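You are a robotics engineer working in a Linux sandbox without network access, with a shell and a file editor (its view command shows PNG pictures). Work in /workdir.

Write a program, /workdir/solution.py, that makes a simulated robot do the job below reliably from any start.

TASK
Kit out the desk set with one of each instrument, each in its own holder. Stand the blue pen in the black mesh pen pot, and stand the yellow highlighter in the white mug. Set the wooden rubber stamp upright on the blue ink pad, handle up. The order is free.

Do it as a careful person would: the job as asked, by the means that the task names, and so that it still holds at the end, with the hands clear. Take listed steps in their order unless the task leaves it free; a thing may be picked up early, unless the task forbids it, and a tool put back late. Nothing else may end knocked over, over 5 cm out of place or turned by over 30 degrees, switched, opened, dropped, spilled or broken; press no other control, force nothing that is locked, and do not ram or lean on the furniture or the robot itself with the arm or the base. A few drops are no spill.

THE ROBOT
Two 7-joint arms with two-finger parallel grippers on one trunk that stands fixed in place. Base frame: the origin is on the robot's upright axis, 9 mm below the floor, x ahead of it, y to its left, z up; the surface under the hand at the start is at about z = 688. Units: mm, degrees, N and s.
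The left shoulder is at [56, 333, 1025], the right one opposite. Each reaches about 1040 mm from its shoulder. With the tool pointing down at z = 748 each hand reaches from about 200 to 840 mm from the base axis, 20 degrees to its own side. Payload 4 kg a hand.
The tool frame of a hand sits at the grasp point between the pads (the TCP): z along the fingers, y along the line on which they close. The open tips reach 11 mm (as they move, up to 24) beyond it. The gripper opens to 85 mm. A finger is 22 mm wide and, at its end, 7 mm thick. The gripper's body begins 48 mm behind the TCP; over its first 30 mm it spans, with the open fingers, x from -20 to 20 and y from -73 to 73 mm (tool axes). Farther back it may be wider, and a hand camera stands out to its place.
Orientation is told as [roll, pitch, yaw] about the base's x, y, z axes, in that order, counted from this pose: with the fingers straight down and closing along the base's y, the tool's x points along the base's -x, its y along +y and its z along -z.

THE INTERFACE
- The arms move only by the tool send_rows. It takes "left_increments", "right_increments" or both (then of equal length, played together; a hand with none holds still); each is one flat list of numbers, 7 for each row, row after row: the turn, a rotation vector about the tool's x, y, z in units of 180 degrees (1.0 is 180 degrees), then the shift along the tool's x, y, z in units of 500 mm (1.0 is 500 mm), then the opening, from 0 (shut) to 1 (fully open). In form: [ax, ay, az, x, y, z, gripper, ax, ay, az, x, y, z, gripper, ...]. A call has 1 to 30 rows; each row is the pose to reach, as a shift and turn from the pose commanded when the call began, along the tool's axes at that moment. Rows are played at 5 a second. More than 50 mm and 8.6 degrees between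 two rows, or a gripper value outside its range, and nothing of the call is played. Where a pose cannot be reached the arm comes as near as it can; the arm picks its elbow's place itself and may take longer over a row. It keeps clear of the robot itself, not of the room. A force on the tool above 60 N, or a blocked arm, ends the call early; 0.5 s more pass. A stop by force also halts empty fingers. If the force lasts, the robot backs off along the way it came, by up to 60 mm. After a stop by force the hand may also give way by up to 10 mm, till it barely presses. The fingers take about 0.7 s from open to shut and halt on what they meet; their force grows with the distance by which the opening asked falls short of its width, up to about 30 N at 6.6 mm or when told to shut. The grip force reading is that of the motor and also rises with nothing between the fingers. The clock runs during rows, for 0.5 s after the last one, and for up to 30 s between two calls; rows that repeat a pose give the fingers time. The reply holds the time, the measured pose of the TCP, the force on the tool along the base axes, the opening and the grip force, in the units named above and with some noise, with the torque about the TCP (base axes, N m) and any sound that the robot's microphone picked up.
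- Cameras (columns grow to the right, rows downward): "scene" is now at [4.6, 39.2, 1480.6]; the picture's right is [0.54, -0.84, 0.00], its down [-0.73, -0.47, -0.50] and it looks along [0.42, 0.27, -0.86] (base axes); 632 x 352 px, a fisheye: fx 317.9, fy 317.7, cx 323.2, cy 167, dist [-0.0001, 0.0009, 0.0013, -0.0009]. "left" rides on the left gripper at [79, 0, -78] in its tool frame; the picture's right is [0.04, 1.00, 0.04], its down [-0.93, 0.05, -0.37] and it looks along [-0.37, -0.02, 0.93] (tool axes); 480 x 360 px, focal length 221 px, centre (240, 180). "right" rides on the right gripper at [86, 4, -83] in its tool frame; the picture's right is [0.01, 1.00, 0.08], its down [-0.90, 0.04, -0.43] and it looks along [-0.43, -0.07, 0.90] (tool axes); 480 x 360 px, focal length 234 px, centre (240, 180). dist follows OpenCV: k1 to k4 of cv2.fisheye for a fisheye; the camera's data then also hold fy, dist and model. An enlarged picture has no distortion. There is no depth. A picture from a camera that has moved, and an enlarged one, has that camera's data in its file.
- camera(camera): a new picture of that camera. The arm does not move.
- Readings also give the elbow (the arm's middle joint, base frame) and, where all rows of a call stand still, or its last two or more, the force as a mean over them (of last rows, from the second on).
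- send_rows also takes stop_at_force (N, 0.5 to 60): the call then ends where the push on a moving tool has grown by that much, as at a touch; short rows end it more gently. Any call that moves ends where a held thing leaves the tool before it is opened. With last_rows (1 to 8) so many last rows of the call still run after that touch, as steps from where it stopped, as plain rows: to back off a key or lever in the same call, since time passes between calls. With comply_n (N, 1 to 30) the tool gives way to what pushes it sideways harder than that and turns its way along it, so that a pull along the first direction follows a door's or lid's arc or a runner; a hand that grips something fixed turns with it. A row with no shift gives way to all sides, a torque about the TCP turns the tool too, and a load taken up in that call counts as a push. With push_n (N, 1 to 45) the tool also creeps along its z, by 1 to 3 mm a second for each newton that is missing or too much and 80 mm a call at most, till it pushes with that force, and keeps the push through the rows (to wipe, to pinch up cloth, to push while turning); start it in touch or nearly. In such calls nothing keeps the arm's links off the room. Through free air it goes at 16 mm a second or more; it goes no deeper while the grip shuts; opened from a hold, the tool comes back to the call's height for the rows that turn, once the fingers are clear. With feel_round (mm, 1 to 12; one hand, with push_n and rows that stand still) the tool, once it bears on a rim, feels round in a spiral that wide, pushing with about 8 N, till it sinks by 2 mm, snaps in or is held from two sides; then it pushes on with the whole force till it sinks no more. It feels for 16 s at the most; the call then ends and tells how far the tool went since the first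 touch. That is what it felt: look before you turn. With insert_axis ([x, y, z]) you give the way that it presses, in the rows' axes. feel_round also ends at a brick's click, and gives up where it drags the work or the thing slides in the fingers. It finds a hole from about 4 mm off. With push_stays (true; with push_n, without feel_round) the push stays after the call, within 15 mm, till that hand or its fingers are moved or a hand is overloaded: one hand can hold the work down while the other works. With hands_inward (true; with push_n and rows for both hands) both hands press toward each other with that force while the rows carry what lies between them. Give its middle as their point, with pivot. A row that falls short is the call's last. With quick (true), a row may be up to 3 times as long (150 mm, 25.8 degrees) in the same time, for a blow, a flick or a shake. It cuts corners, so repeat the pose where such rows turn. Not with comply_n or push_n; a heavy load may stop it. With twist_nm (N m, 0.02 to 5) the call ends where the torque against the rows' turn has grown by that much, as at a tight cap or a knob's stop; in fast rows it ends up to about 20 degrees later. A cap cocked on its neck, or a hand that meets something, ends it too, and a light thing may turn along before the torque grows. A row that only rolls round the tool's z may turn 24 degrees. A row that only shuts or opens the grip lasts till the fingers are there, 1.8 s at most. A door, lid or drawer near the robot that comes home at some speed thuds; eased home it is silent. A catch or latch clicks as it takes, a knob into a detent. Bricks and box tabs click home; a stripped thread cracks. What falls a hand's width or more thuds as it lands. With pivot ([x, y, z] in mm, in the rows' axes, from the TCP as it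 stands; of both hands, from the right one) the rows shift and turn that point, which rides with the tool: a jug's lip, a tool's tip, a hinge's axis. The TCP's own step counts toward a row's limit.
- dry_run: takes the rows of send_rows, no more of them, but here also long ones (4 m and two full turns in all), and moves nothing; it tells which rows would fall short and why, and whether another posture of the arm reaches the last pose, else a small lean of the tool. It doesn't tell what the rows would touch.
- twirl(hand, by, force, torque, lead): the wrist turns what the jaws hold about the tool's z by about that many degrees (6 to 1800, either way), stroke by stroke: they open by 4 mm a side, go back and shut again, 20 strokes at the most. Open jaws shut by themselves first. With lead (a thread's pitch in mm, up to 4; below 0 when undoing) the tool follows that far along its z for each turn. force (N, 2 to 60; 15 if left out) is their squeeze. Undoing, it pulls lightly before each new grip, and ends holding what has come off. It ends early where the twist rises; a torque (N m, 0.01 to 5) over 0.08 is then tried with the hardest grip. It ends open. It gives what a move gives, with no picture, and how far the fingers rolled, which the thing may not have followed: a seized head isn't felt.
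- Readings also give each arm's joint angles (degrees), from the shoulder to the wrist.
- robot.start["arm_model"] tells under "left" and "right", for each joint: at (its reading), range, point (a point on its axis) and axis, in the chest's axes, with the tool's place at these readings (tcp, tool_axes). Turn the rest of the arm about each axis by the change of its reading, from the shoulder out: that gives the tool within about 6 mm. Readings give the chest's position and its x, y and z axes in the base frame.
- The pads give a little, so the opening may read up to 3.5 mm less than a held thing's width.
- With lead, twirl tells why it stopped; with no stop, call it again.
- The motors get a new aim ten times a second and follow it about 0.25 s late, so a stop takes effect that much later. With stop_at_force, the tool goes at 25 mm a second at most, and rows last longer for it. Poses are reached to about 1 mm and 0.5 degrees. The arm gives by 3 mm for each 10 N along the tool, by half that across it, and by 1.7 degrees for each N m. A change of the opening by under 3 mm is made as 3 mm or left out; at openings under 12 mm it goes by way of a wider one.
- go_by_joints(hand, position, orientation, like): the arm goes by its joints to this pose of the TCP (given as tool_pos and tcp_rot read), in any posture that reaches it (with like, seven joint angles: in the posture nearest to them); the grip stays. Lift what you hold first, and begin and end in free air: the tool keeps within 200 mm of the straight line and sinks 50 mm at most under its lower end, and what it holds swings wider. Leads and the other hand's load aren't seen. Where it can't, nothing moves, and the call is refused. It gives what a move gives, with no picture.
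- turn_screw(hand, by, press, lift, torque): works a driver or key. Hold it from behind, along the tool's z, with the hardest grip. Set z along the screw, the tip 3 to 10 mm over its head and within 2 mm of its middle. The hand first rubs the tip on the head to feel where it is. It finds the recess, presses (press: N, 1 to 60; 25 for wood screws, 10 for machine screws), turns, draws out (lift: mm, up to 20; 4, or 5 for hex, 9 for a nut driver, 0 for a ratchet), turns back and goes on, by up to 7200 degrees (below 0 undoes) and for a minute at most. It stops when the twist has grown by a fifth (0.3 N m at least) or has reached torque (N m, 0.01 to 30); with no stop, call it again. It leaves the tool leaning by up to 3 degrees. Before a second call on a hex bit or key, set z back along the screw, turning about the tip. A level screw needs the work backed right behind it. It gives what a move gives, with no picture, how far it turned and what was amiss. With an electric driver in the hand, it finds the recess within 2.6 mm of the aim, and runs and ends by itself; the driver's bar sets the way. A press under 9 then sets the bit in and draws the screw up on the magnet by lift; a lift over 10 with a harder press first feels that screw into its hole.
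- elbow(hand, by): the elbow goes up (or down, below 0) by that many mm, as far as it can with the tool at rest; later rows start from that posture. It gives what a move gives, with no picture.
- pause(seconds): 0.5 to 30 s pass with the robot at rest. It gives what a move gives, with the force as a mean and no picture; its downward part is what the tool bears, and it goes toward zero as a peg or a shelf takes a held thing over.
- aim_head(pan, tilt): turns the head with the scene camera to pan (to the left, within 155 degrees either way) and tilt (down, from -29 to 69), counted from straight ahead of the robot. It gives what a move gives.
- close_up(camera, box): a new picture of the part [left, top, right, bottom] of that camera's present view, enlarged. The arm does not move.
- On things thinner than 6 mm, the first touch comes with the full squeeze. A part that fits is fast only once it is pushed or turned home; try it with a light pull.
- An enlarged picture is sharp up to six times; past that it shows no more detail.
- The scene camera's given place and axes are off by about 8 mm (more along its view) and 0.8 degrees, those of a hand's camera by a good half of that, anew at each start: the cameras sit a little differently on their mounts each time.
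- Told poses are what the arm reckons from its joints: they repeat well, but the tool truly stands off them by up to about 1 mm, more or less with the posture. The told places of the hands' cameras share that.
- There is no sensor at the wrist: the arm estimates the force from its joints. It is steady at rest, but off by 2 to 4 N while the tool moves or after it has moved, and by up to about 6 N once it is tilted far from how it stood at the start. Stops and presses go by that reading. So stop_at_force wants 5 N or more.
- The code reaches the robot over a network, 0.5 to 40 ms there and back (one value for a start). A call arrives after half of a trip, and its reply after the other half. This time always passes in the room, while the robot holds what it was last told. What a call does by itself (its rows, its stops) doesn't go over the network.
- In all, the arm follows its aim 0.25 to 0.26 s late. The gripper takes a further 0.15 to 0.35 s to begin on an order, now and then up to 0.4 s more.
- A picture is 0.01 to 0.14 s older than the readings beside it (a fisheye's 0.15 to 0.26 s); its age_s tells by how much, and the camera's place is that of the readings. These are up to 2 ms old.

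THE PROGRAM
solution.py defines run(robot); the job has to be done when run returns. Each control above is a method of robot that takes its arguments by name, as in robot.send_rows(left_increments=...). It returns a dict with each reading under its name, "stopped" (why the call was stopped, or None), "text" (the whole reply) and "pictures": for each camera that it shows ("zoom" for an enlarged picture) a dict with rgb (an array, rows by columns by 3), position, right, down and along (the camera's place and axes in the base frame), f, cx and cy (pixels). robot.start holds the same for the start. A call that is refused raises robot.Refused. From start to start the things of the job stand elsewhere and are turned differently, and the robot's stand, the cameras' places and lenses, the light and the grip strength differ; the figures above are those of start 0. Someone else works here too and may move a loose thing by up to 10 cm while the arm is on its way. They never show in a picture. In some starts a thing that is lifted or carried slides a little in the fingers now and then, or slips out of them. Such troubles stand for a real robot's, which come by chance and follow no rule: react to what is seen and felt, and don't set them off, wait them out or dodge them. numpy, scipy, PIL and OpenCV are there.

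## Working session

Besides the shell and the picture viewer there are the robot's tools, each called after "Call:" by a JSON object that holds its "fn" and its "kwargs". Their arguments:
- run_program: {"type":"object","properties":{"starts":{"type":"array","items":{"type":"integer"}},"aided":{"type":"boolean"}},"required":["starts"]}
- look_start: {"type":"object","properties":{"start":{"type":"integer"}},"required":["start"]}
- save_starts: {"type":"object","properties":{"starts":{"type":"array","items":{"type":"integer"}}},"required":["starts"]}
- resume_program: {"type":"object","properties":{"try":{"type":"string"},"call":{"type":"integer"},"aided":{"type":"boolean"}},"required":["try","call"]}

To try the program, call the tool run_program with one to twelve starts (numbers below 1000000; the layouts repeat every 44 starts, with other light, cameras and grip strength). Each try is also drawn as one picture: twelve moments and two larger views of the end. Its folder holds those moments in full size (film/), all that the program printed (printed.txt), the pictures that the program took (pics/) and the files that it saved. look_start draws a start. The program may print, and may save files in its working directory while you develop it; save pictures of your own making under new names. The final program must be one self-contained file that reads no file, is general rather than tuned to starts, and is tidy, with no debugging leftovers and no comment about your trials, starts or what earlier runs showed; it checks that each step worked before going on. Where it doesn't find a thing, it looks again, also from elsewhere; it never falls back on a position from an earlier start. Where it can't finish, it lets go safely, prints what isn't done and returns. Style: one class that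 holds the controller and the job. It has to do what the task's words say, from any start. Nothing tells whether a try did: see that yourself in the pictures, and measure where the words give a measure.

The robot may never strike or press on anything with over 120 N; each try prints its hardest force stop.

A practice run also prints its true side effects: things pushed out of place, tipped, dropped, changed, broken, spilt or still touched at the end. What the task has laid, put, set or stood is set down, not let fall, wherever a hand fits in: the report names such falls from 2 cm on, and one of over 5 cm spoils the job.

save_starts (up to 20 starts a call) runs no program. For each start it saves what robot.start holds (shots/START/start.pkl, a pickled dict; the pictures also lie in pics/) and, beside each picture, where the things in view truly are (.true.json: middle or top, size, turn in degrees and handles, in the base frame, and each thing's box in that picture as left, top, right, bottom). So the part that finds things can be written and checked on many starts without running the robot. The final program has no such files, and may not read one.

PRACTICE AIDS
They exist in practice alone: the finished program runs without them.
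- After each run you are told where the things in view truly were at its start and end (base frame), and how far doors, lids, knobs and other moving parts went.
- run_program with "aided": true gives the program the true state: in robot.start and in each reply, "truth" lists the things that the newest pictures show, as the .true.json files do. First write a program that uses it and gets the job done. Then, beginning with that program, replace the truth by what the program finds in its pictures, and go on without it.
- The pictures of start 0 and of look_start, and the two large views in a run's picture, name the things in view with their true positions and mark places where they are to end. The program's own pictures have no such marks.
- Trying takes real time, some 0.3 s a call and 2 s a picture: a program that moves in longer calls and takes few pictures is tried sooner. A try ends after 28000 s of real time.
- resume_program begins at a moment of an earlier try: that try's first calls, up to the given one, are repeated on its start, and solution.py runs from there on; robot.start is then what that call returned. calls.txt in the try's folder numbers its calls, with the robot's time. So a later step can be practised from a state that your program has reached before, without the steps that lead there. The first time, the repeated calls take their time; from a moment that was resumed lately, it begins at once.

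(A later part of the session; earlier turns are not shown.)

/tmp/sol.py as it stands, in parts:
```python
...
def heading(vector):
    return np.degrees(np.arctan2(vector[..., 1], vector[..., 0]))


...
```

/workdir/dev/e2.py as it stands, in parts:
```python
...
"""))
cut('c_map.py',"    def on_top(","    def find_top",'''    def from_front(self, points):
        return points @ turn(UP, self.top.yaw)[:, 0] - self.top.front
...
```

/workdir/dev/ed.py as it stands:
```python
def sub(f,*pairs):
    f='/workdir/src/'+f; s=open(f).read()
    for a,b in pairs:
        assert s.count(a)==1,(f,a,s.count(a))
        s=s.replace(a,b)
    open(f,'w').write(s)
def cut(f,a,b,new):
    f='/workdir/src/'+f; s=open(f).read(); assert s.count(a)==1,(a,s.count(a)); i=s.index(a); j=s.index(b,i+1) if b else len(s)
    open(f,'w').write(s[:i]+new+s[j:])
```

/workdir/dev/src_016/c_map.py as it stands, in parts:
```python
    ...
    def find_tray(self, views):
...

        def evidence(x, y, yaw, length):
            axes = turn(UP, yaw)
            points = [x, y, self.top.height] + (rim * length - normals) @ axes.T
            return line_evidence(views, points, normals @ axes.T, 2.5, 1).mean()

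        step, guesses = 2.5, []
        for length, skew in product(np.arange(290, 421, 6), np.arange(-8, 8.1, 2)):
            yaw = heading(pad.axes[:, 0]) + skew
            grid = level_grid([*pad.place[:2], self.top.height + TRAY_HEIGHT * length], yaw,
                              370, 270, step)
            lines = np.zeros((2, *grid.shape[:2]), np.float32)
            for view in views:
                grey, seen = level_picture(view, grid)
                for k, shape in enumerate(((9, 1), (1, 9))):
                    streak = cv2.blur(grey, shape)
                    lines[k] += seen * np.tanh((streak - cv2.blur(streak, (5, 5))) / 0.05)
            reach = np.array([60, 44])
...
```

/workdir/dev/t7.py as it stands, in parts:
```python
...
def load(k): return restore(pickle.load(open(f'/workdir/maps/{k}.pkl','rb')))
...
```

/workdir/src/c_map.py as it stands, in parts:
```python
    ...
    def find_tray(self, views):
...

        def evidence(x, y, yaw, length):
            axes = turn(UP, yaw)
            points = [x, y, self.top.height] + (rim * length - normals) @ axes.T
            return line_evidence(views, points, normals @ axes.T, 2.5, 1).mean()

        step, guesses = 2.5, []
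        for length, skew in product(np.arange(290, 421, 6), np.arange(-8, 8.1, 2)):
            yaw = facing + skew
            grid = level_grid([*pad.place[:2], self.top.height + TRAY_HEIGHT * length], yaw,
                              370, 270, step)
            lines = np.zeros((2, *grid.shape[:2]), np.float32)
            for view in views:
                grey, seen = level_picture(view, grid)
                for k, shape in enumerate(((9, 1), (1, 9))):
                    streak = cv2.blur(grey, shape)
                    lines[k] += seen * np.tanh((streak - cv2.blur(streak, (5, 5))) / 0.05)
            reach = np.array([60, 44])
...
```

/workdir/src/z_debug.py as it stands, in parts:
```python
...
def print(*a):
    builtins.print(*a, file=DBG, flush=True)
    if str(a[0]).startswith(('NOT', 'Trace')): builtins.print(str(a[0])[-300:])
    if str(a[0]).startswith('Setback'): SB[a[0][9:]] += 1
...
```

View /workdir/dev/m3.png

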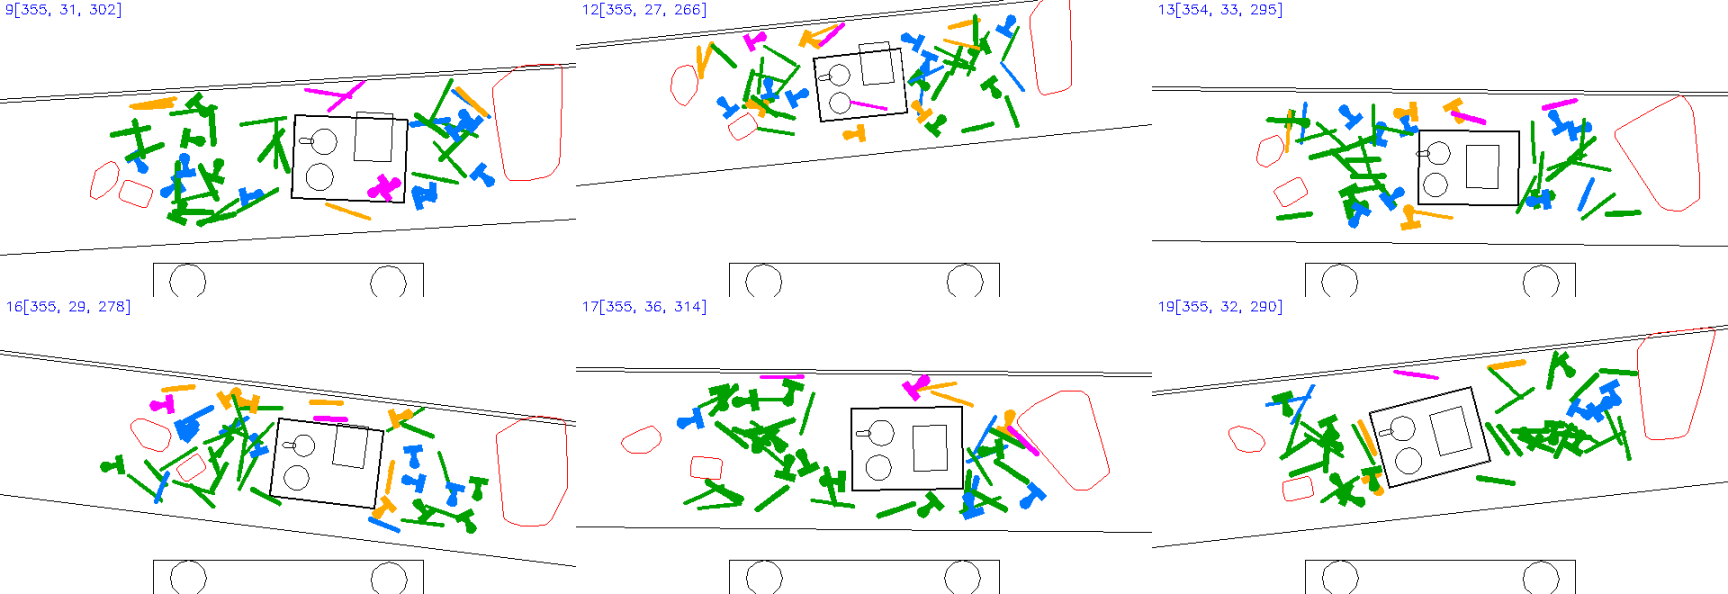

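```bash
cd /workdir/dev && python3 - <<'E'
from ed import *
sub('c_map.py',("""            yaw = heading(pad.axes[:, 0]) + skew
            grid""","""            yaw = facing + skew
            grid"""))
E
grep -n "def find_tray" -A48 ../src/c_map.py | cut -d- -f2- | head -60; python3 - <<'E'
import pickle,numpy as np
for k in (9,13,17):
    d=pickle.load(open(f'/workdir/maps/{k}.pkl','rb')); print(d['things']['tray'].axes[:,0].round(2),d['things']['ink pad'].axes[:,0].round(2))
E
```

```text
101:    def find_tray(self, views):
        """Fits the rim of the tray round the pad: two sides, a back, and a front that is cut low."""
        pad = self.things[PAD]
        side, back = np.linspace(-0.47, 0.47, 30), np.linspace(-0.45, 0.45, 24) * TRAY_WIDTH
        stubs = np.outer([-1, 1], np.linspace(0.4, 0.48, 6)).ravel() * TRAY_WIDTH
        rim = np.vstack([corners(side, [-TRAY_WIDTH / 2, TRAY_WIDTH / 2], [TRAY_HEIGHT]),
                         corners([-0.5], back, [TRAY_HEIGHT]), corners([0.5], stubs, [TRAY_HEIGHT])])
        normals = np.where(np.abs(rim[:, :1]) == 0.5, [1, 0, 0], [0, 1, 0]) * np.sign(rim)

        def evidence(x, y, yaw, length):
            axes = turn(UP, yaw)
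            points = [x, y, self.top.height] + (rim * length - normals) @ axes.T
            return line_evidence(views, points, normals @ axes.T, 2.5, 1).mean()

        step, guesses = 2.5, []
        for length, skew in product(np.arange(290, 421, 6), np.arange(-8, 8.1, 2)):
            yaw = facing + skew
            grid = level_grid([*pad.place[:2], self.top.height + TRAY_HEIGHT * length], yaw,
                              370, 270, step)
            lines = np.zeros((2, *grid.shape[:2]), np.float32)
            for view in views:
                grey, seen = level_picture(view, grid)
                for k, shape in enumerate(((9, 1), (1, 9))):
                    streak = cv2.blur(grey, shape)
                    lines[k] += seen * np.tanh((streak - cv2.blur(streak, (5, 5))) / 0.05)
            reach = np.array([60, 44])
            cells = np.round(rim[:, :2] * length / step).astype(int)
            cells += np.array(grid.shape[:2]) // 2 - reach
            score = sum(lines[int(normal[1] != 0), x:x + 2 * reach[0] + 1, y:y + 2 * reach[1] + 1]
                        for (x, y), normal in zip(cells, normals))
            cells = np.array(grid.shape[:2]) - 1 - 2 * reach - cells
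            mirror = sum(lines[int(normal[1] != 0), x:x + 2 * reach[0] + 1, y:y + 2 * reach[1] + 1]
                         for (x, y), normal in zip(cells, normals))
            for scores, flip in ((score, 0), (mirror, 180)):
                cell = np.unravel_index(scores.argmax(), scores.shape)
                place = pad.place[:2] + turn(UP, yaw)[:2, :2] @ (cell - reach) * step
                guesses.append((scores.max(), *place, yaw + flip, length))
        fits = [minimize(lambda values: -evidence(*values), guess[1:], method="Nelder-Mead",
                         options={"xatol": 0.1, "fatol": 1e-3,
                                  "initial_simplex": guess[1:] + np.eye(5, 4) * [2, 2, 1, 4]})
                for guess in sorted(guesses)[-8:]]
        best = min(fits, key=lambda fit: fit.fun)
        x, y, yaw, length = best.x
        self.things["tray"] = tray = Record(place=np.array([x, y, self.top.height]), size=length,
                                            axes=turn(UP, yaw), match=-best.fun)
        edge, high = TRAY_WIDTH / 2 - 0.004, self.top.height + TRAY_HEIGHT * length
        walls = [corners([-0.496], (-edge, edge), [0])]
        for sign in (-1, 1):
            walls += [corners((-0.496, 0.496), [sign * edge], [0]),
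[0.04 1.   0.  ] [0.04 1.   0.  ]
[-0.01 -1.    0.  ] [0.01 1.   0.  ]
[-0.01  1.    0.  ] [-0.01  1.    0.  ]
```

```bash
cd /workdir && wc -l src/*.py && cat src/c_map.py
```

```text
  631 src/a_head.py
  178 src/b_ctrl.py
  321 src/c_map.py
  182 src/d_move.py
  133 src/e_survey.py
  352 src/f_job.py
   74 src/z_debug.py
 1871 total
    # ------------------------------------------------------------ finding things

    def from_front(self, points):
        return points @ turn(UP, self.top.yaw)[:, 0] - self.top.front

    def on_top(self, points, margin=0.0):
        """Whether points lie between the cabinet's front edge and the wall."""
        depth = self.from_front(points)
        return (depth > margin) & (depth < self.top.back - self.top.front - margin)

    def in_tray(self, points, margin=0.0):
        tray = self.things["tray"]
        half = tray.size * np.array([0.5, TRAY_WIDTH / 2])
        return (np.abs((points - tray.place) @ tray.axes)[..., :2] < half - margin).all(axis=-1)

    def find_top(self, views):
        """The cabinet top: a strip round the pad, paler than the floor and darker than the wall."""
        pad, step = self.things[PAD].place, 4
        height = pad[2] - PAD_TOP
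        grid = level_grid([650, 0, height], 0, 600, 640, step)
        rise, count = 0.0, 0.0
        for view in views:
            grey, seen = level_picture(view, grid)
            rise = rise + seen * np.tanh(np.gradient(blur(grey, 1.5), axis=0) / 0.04)
            count = count + seen
        rise = rise / np.maximum(count, 1)
        depths, best = np.arange(150, 1150, 2.0), (-np.inf,)
        for yaw in np.arange(-25, 25.1, 0.5):
            ahead, across = turn(UP, yaw)[:2, :2].T
            lines = depths[:, None, None] * ahead + np.arange(-560, 561, 8)[:, None] * across
            score = sample(rise, ((lines - grid[0, 0, :2]) / step)[..., ::-1]).mean(axis=1)
            front, back = depths[:, None], depths[None]
            valid = (np.abs(back - front - 450) < 90) & (front < pad[:2] @ ahead - 60)
            valid &= back > pad[:2] @ ahead + 60
            score = np.sqrt(np.maximum(score, 0))
            total = valid * (score[:, None] + score[None])
            near, far = np.unravel_index(total.argmax(), total.shape)
            best = max(best, (total.max(), yaw, depths[near], depths[far]))
        _, yaw, front, back = best
        self.top = Record(height=height, yaw=yaw, front=front, back=back)
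        strip = [corners(span, (-2000, 2000), [0]) @ turn(UP, yaw).T
                 for span in ((front - 40, back), (back - 6, back + 900))]
        self.obstacles["cabinet"] = [prism(strip[0], height)]
        self.obstacles["wall"] = [prism(strip[1], 3000)]

    def rim_evidence(self, name, views, x, y, radius):
        rim = circle(1.0, count=60)
        middle = np.array([x, y, self.top.height + TRAY_FLOOR + CUP_SLENDERNESS * radius - 1])
        points = middle + rim * (radius - 1.7)
        return line_evidence(views, points, rim, 3.5, 1 if name == MUG else -1).mean()

    def find_cup(self, name, views, middle, reach, radii=np.arange(31, 49, 0.75)):
        """Finds the mug's pale rim or the pen pot's dark rim; returns how clearly it shows."""
        sign, step = (1 if name == MUG else -1), 1.5
        foot, guesses = self.top.height + TRAY_FLOOR, []
        for radius in radii:
            level = [*middle[:2], foot + CUP_SLENDERNESS * radius]
            grid = level_grid(level, 0, reach + radius, reach + radius, step)
            ring = np.linalg.norm(level_grid([0, 0, 0], 0, radius + 4, radius + 4, step), axis=2)
            ring = np.exp(-0.5 * ((ring - radius + 1.7) / step) ** 2)
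            lines, count = 0.0, 0.0
            for view in views:
                grey, seen = level_picture(view, grid)
                thin = np.tanh(sign * (blur(grey, 0.8) - blur(grey, 3)) / 0.1)
                shade = np.tanh(sign * (grey - np.median(view.grey[view.clear > 0.5])) / 0.3)
                lines, count = lines + seen * (thin + 0.5 * shade), count + seen
            score = cv2.filter2D(lines / np.maximum(count, 1), -1, ring / ring.sum())
            for allowed in (self.in_tray(grid, radius - 10), self.on_top(grid, 2 * radius)):
                cell = np.where(allowed, score, -9).argmax()
                guesses.append(np.r_[grid.reshape(-1, 3)[cell, :2], radius])
        first = max(guesses, key=lambda guess: self.rim_evidence(name, views, *guess))
        fit = minimize(lambda values: -self.rim_evidence(name, views, *values), first,
                       method="Nelder-Mead", options={"xatol": 0.05, "fatol": 1e-3,
                                                      "initial_simplex": first + np.eye(4, 3)})
        x, y, radius = fit.x
        radius = float(np.clip(radius, min(radii), max(radii)))
        return Record(name=name, place=np.array([x, y, foot]), radius=radius,
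                      rim=foot + CUP_SLENDERNESS * radius, match=-fit.fun)

    def find_handle(self, mug, views):
        """The direction in which the mug's handle, a pale arch, stands out."""
        arch = np.array([[1.2, 0, 2.02], [1.4, 0, 2.02], [1.6, 0, 1.95], [1.75, 0, 1.8]])
        frames = turn(UP, np.arange(0, 360, 4))
        points = mug.place + (arch * mug.radius) @ frames.transpose(0, 2, 1)
        score = line_evidence(views, points, frames[:, None, :, 1], 11, 1).mean(axis=1)
        return frames[score.argmax(), :, 0]

    def note_cup(self, cup):
        self.things[cup.name] = cup
        self.obstacles[cup.name] = [prism(cup.place + circle(cup.radius), cup.rim, wall=5)]
        if cup.name == MUG:
            arch = cup.place + np.outer([1, 1.8], cup.handle) * cup.radius
            self.obstacles["handle"] = [prism(arch, cup.rim - 10, 8)]

    def note_pad(self, pad):
        """The pad's lid lies open towards the tray's front."""
        lid = np.sign(pad.axes[:, 1] @ self.things["tray"].axes[:, 0])
        tin = on_thing(pad, corners((-0.54, 0.54), (-0.36 * lid, 1.08 * lid), [0]))
        self.things[PAD], self.obstacles[PAD] = pad, [prism(tin, pad.place[2] + 2)]

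    def find_tray(self, views):
        """Fits the rim of the tray round the pad: two sides, a back, and a front that is cut low."""
        pad = self.things[PAD]
        side, back = np.linspace(-0.47, 0.47, 30), np.linspace(-0.45, 0.45, 24) * TRAY_WIDTH
        stubs = np.outer([-1, 1], np.linspace(0.4, 0.48, 6)).ravel() * TRAY_WIDTH
        rim = np.vstack([corners(side, [-TRAY_WIDTH / 2, TRAY_WIDTH / 2], [TRAY_HEIGHT]),
                         corners([-0.5], back, [TRAY_HEIGHT]), corners([0.5], stubs, [TRAY_HEIGHT])])
        normals = np.where(np.abs(rim[:, :1]) == 0.5, [1, 0, 0], [0, 1, 0]) * np.sign(rim)

        def evidence(x, y, yaw, length):
            axes = turn(UP, yaw)
            points = [x, y, self.top.height] + (rim * length - normals) @ axes.T
            return line_evidence(views, points, normals @ axes.T, 2.5, 1).mean()

        step, guesses = 2.5, []
        for length, skew in product(np.arange(290, 421, 6), np.arange(-8, 8.1, 2)):
            yaw = facing + skew
            grid = level_grid([*pad.place[:2], self.top.height + TRAY_HEIGHT * length], yaw,
                              370, 270, step)
            lines = np.zeros((2, *grid.shape[:2]), np.float32)
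            for view in views:
                grey, seen = level_picture(view, grid)
                for k, shape in enumerate(((9, 1), (1, 9))):
                    streak = cv2.blur(grey, shape)
                    lines[k] += seen * np.tanh((streak - cv2.blur(streak, (5, 5))) / 0.05)
            reach = np.array([60, 44])
            cells = np.round(rim[:, :2] * length / step).astype(int)
            cells += np.array(grid.shape[:2]) // 2 - reach
            score = sum(lines[int(normal[1] != 0), x:x + 2 * reach[0] + 1, y:y + 2 * reach[1] + 1]
                        for (x, y), normal in zip(cells, normals))
            cells = np.array(grid.shape[:2]) - 1 - 2 * reach - cells
            mirror = sum(lines[int(normal[1] != 0), x:x + 2 * reach[0] + 1, y:y + 2 * reach[1] + 1]
                         for (x, y), normal in zip(cells, normals))
            for scores, flip in ((score, 0), (mirror, 180)):
                cell = np.unravel_index(scores.argmax(), scores.shape)
                place = pad.place[:2] + turn(UP, yaw)[:2, :2] @ (cell - reach) * step
                guesses.append((scores.max(), *place, yaw + flip, length))
        fits = [minimize(lambda values: -evidence(*values), guess[1:], method="Nelder-Mead",
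                         options={"xatol": 0.1, "fatol": 1e-3,
                                  "initial_simplex": guess[1:] + np.eye(5, 4) * [2, 2, 1, 4]})
                for guess in sorted(guesses)[-8:]]
        best = min(fits, key=lambda fit: fit.fun)
        x, y, yaw, length = best.x
        self.things["tray"] = tray = Record(place=np.array([x, y, self.top.height]), size=length,
                                            axes=turn(UP, yaw), match=-best.fun)
        edge, high = TRAY_WIDTH / 2 - 0.004, self.top.height + TRAY_HEIGHT * length
        walls = [corners([-0.496], (-edge, edge), [0])]
        for sign in (-1, 1):
            walls += [corners((-0.496, 0.496), [sign * edge], [0]),
                      corners([0.496], (sign * edge, sign * 0.7 * edge), [0])]
        self.obstacles["tray"] = [prism(on_thing(tray, wall), high, 1.5) for wall in walls]
        lip = on_thing(tray, corners([0.496], (-edge, edge), [0]))
        self.obstacles["tray"].append(prism(lip, self.top.height + 0.06 * length, 1.5))

    def find_clutter(self, scans):
        """Maps what else stands on the top: the blue file, the sponge, and anything tall."""
        views, height = sum(scans, []), self.top.height
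        grid = level_grid([600, 0, height], 0, 450, 1150, 4)
        blue, count = 0.0, 0.0
        for view in views:
            pixels = project(view, grid)
            seen = sample(view.clear, pixels) > 0.99
            blue = blue + seen * sample(colour_mask(view, BLUE, 1.6), pixels)
            count = count + seen
        covered = ((count > 0) & (blue > 0.7 * count) & self.on_top(grid)).astype(np.uint8)
        blocks = [prism(grid[line[:, 1].astype(int), line[:, 0].astype(int)], height + 355, 3)
                  for line in outlines(cv2.morphologyEx(covered, cv2.MORPH_OPEN, disc(3)), 110)]
        for spot in triangulate(SPONGE, views, height + 10, height + 50, 6)[:1]:
            view, line = min(spot.sightings, key=lambda s: np.linalg.norm(s[0].place - spot.place))
            blocks.append(prism(onto_level(view, line, spot.place[2]), spot.place[2] + 6, 2))
        levels = height + np.r_[-700, -450, -300, -200, -130, -80, -40, np.arange(-12, 370, 6)]
        points = np.zeros((0, 3))
        for scan in scans:
            for before, view, after in zip(scan, scan[1:], scan[2:]):
                found = stereo_points(view, (before, after), levels)
                behind = onto_level(view, project(view, found), height)
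                points = np.vstack([points, found[self.from_front(behind) > 15]])
        points = points[self.on_top(points, 15) & (points[:, 2] > height + 125)]
        for block in blocks:
            points = points[prism_distance(block, points) > 25]
        if len(points):
            tree = cKDTree(points[:, :2])
            _, group = connected_components(tree.sparse_distance_matrix(tree, 18))
            clusters = [points[group == label] for label in np.flatnonzero(np.bincount(group) > 60)]
            blocks += [prism(cluster, cluster[:, 2].max() + 20, 12) for cluster in clusters
                       if cluster[:, 2].min() < height + 260]
        self.obstacles["clutter"] = blocks

    def unobstructed(self, thing, views):
        """The views in which nothing mapped hides much of a thing, its own holder apart."""
        points = thing_balls(thing)[:, :3]
        skip = (thing.name, HOLDER.get(thing.name), "cabinet", "trunk")

        def in_sight(view):
            lines = points[:, None] + unit(view.place - points)[:, None] * np.c_[12:400:3]
            return np.mean((self.clearance(lines, 0, skip) > 0) & shows(view, points))

        return [view for view in views if in_sight(view) > 0.6]

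    def measure(self, name, spot):
        """The pose and size of a thing at a spot, whichever way it stands or lies."""
        views = sorted((view for view, _ in spot.sightings),
                       key=lambda view: unit(spot.place - view.place)[2])[:4]
        known = self.things.get(name)
        stretch = 0.0 if known else 0.1
        if name in ROD:
            start, end = ROD[name].coloured
            size = known.size if known else (spot.length - 3) / (end - start)
            axes = turn(UP, spot.yaw)
            rod = Record(name=name, place=spot.place - axes[:, 0] * size * (start + end) / 2,
                         axes=axes, size=size, cup=None)
            rod = fit_outline(rod, views, (9, 9, 9), (0, 20, 20), stretch, axes, spot.place, 14)
            rod.axes = rod_axes(rod.axes[:, 0])
            thing = max(rod, turned_round(rod), key=lambda way: mark_evidence(way, views))
            resting = self.top.height + grip_width(thing) / 2
        else:
            size = known.size if known else 78.0
            ways = (np.eye(3), turn([1, 0, 0], 90), turn([0, 1, 0], 108))
            guesses = [Record(name=name, place=spot.place - 0.42 * size * axes[:, 2], axes=axes,
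                              size=size, cup=None)
                       for way, span in zip(ways, (180, 360, 360))
                       for axes in turn(UP, np.arange(0, span, 15)) @ way]
            thing = max((fit_outline(guess, views, (9, 9, 9), (8, 8, 20), stretch)
                         for guess in likeliest(guesses, views, 25)[:3]), key=lambda fit: fit.match)
            resting = self.top.height
        if thing.axes[2, 2] < 0.993:
            return thing
        thing.axes = turn(UP, heading(thing.axes[:, 0]))
        if abs(thing.place[2] - resting) < 8:
            thing.place[2] = resting
        return fit_outline(thing, views, (5, 5, 0), (0, 0, 10), stretch)

    def find_loose(self, name, views):
        """The instrument as it lies about on the cabinet in these views, or None."""
        def plausible(spot):
            slender = spot.length / spot.width
            inside = any(prism_distance(block, spot.place) < 0 for block in self.obstacles["clutter"])
            return (slender < 3 if name == STAMP else slender > 3.5) and not inside

        height = self.top.height
        spots = triangulate(name, views, height - 10, height + 150, 9 if name == STAMP else 6)
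        spots = [spot for spot in spots if self.on_top(spot.place, -20) and plausible(spot)]
        fits = [self.measure(name, spot) for spot in spots[:3]]
        return max([fit for fit in fits if fit.match > GOOD_MATCH], key=lambda fit: fit.match, default=None)

    def find_in_cup(self, rod, cup, views):
        """The rod as it stands in the cup in these views, or None."""
        views = [over_rim(view, cup) for view in views]
        floor = cup.place + CUP_FLOOR[cup.name] * UP
        guesses = []
        for lean, yaw, end in product((0, 11, 19, 27, 34), range(0, 360, 20), (1, -1)):
            upward = turn(UP, yaw) @ turn([0, 1, 0], lean)[:, 2]
            foot = floor - turn(UP, yaw)[:, 0] * cup.radius * (lean and lean - 17) / 22
            guesses.append(changed(rod, place=foot + upward * rod.size / 2, axes=rod_axes(end * upward)))
        fits = [fit_outline(guess, views, (5, 9, 9), (0, 10, 10), frame=guess.axes)
                for guess in likeliest(guesses, views, cup.radius)[:3]]
        for fit in sorted(fits, key=lambda fit: -fit.match):
            low, high = sorted(along_rod(fit, [-0.5, 0.5]) - floor, key=lambda end: end[2])
            depth = cup.rim - floor[2]
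            inside = np.hypot(*low[:2]) < cup.radius and low[2] < depth / 2 and high[2] > depth - 8
            if inside and fit.match > 0.8 * GOOD_MATCH:
                return changed(fit, axes=rod_axes(fit.axes[:, 0]), cup=cup)
        return None

    def find_on_pad(self, stamp, views):
        """The stamp as it stands upright on the pad's blue face in these views, or None."""
        pad = self.things[PAD]
        guesses = [changed(stamp, place=pad.place, axes=turn(UP, yaw) @ pad.axes)
                   for yaw in range(0, 180, 15)]
        fit = fit_outline(likeliest(guesses, views, 20)[0], views, (9, 9, 4), (5, 5, 15))
        rubber = on_thing(fit, corners((-0.37, 0.37), (-0.18, 0.18), [0]))
        within = np.abs((rubber - pad.place) @ pad.axes) < [0.5 * pad.size, 0.32 * pad.size, 10]
        return fit if within.all() and fit.match > GOOD_MATCH else None

    def note(self, thing):
        self.things[thing.name] = thing
        self.obstacles[thing.name] = thing_prisms(thing)
        self.astray.discard(thing.name)

    def find_in_holder(self, name, holder, views):
        """The instrument as it stands in or on a holder in these views, or None."""
        thing, holder = self.things.get(name), self.things[holder]
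        views = [view for view in views if shows(view, holder.place + 70 * UP)[0]]
        views = sorted(views, key=lambda view: -pixels_per_mm(view, holder.place))[:4]
        if thing is None or len(views) < 2:
            return None
        return self.find_in_cup(thing, holder, views) if name in ROD else self.find_on_pad(thing, views)

    def seen_in_place(self, name, views):
        """Whether the views show the instrument in its own holder.

        It then counts as done, unless it fell there: in that case it is first set down anew.
        """
        found = self.find_in_holder(name, HOLDER[name], views)
        if found:
            self.note(found)
            if name in self.fallen:
                self.fallen.remove(name)
            else:
                self.done.add(name)
        return found is not None

    def follow_holder(self, name, views):
        """Finds a holder again, in case that it has been moved; returns whether it was seen."""
        holder = self.things[name]
        if name != PAD:
            for reach in (8, 120):
                cup = self.find_cup(name, views, holder.place, reach, [holder.radius])
                if cup.match > max(0.4 * holder.match, CLEAR_RIM):
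                    if np.linalg.norm(cup.place - holder.place) > 6:
                        self.note_cup(changed(holder, place=cup.place))
                    return True
            return False
        for reach in (0, 100):
            shifts = level_grid([0, 0, 0], 0, reach, reach, 20).reshape(-1, 3)
            guesses = [holder] + [changed(holder, place=holder.place + shift) for shift in shifts]
            pad = fit_outline(likeliest(guesses, views, reach + 10)[0], views, (9, 9, 0), (0, 0, 10))
            if pad.match > 0.8 * GOOD_MATCH:
                self.note_pad(pad)
                return True
        return False
```

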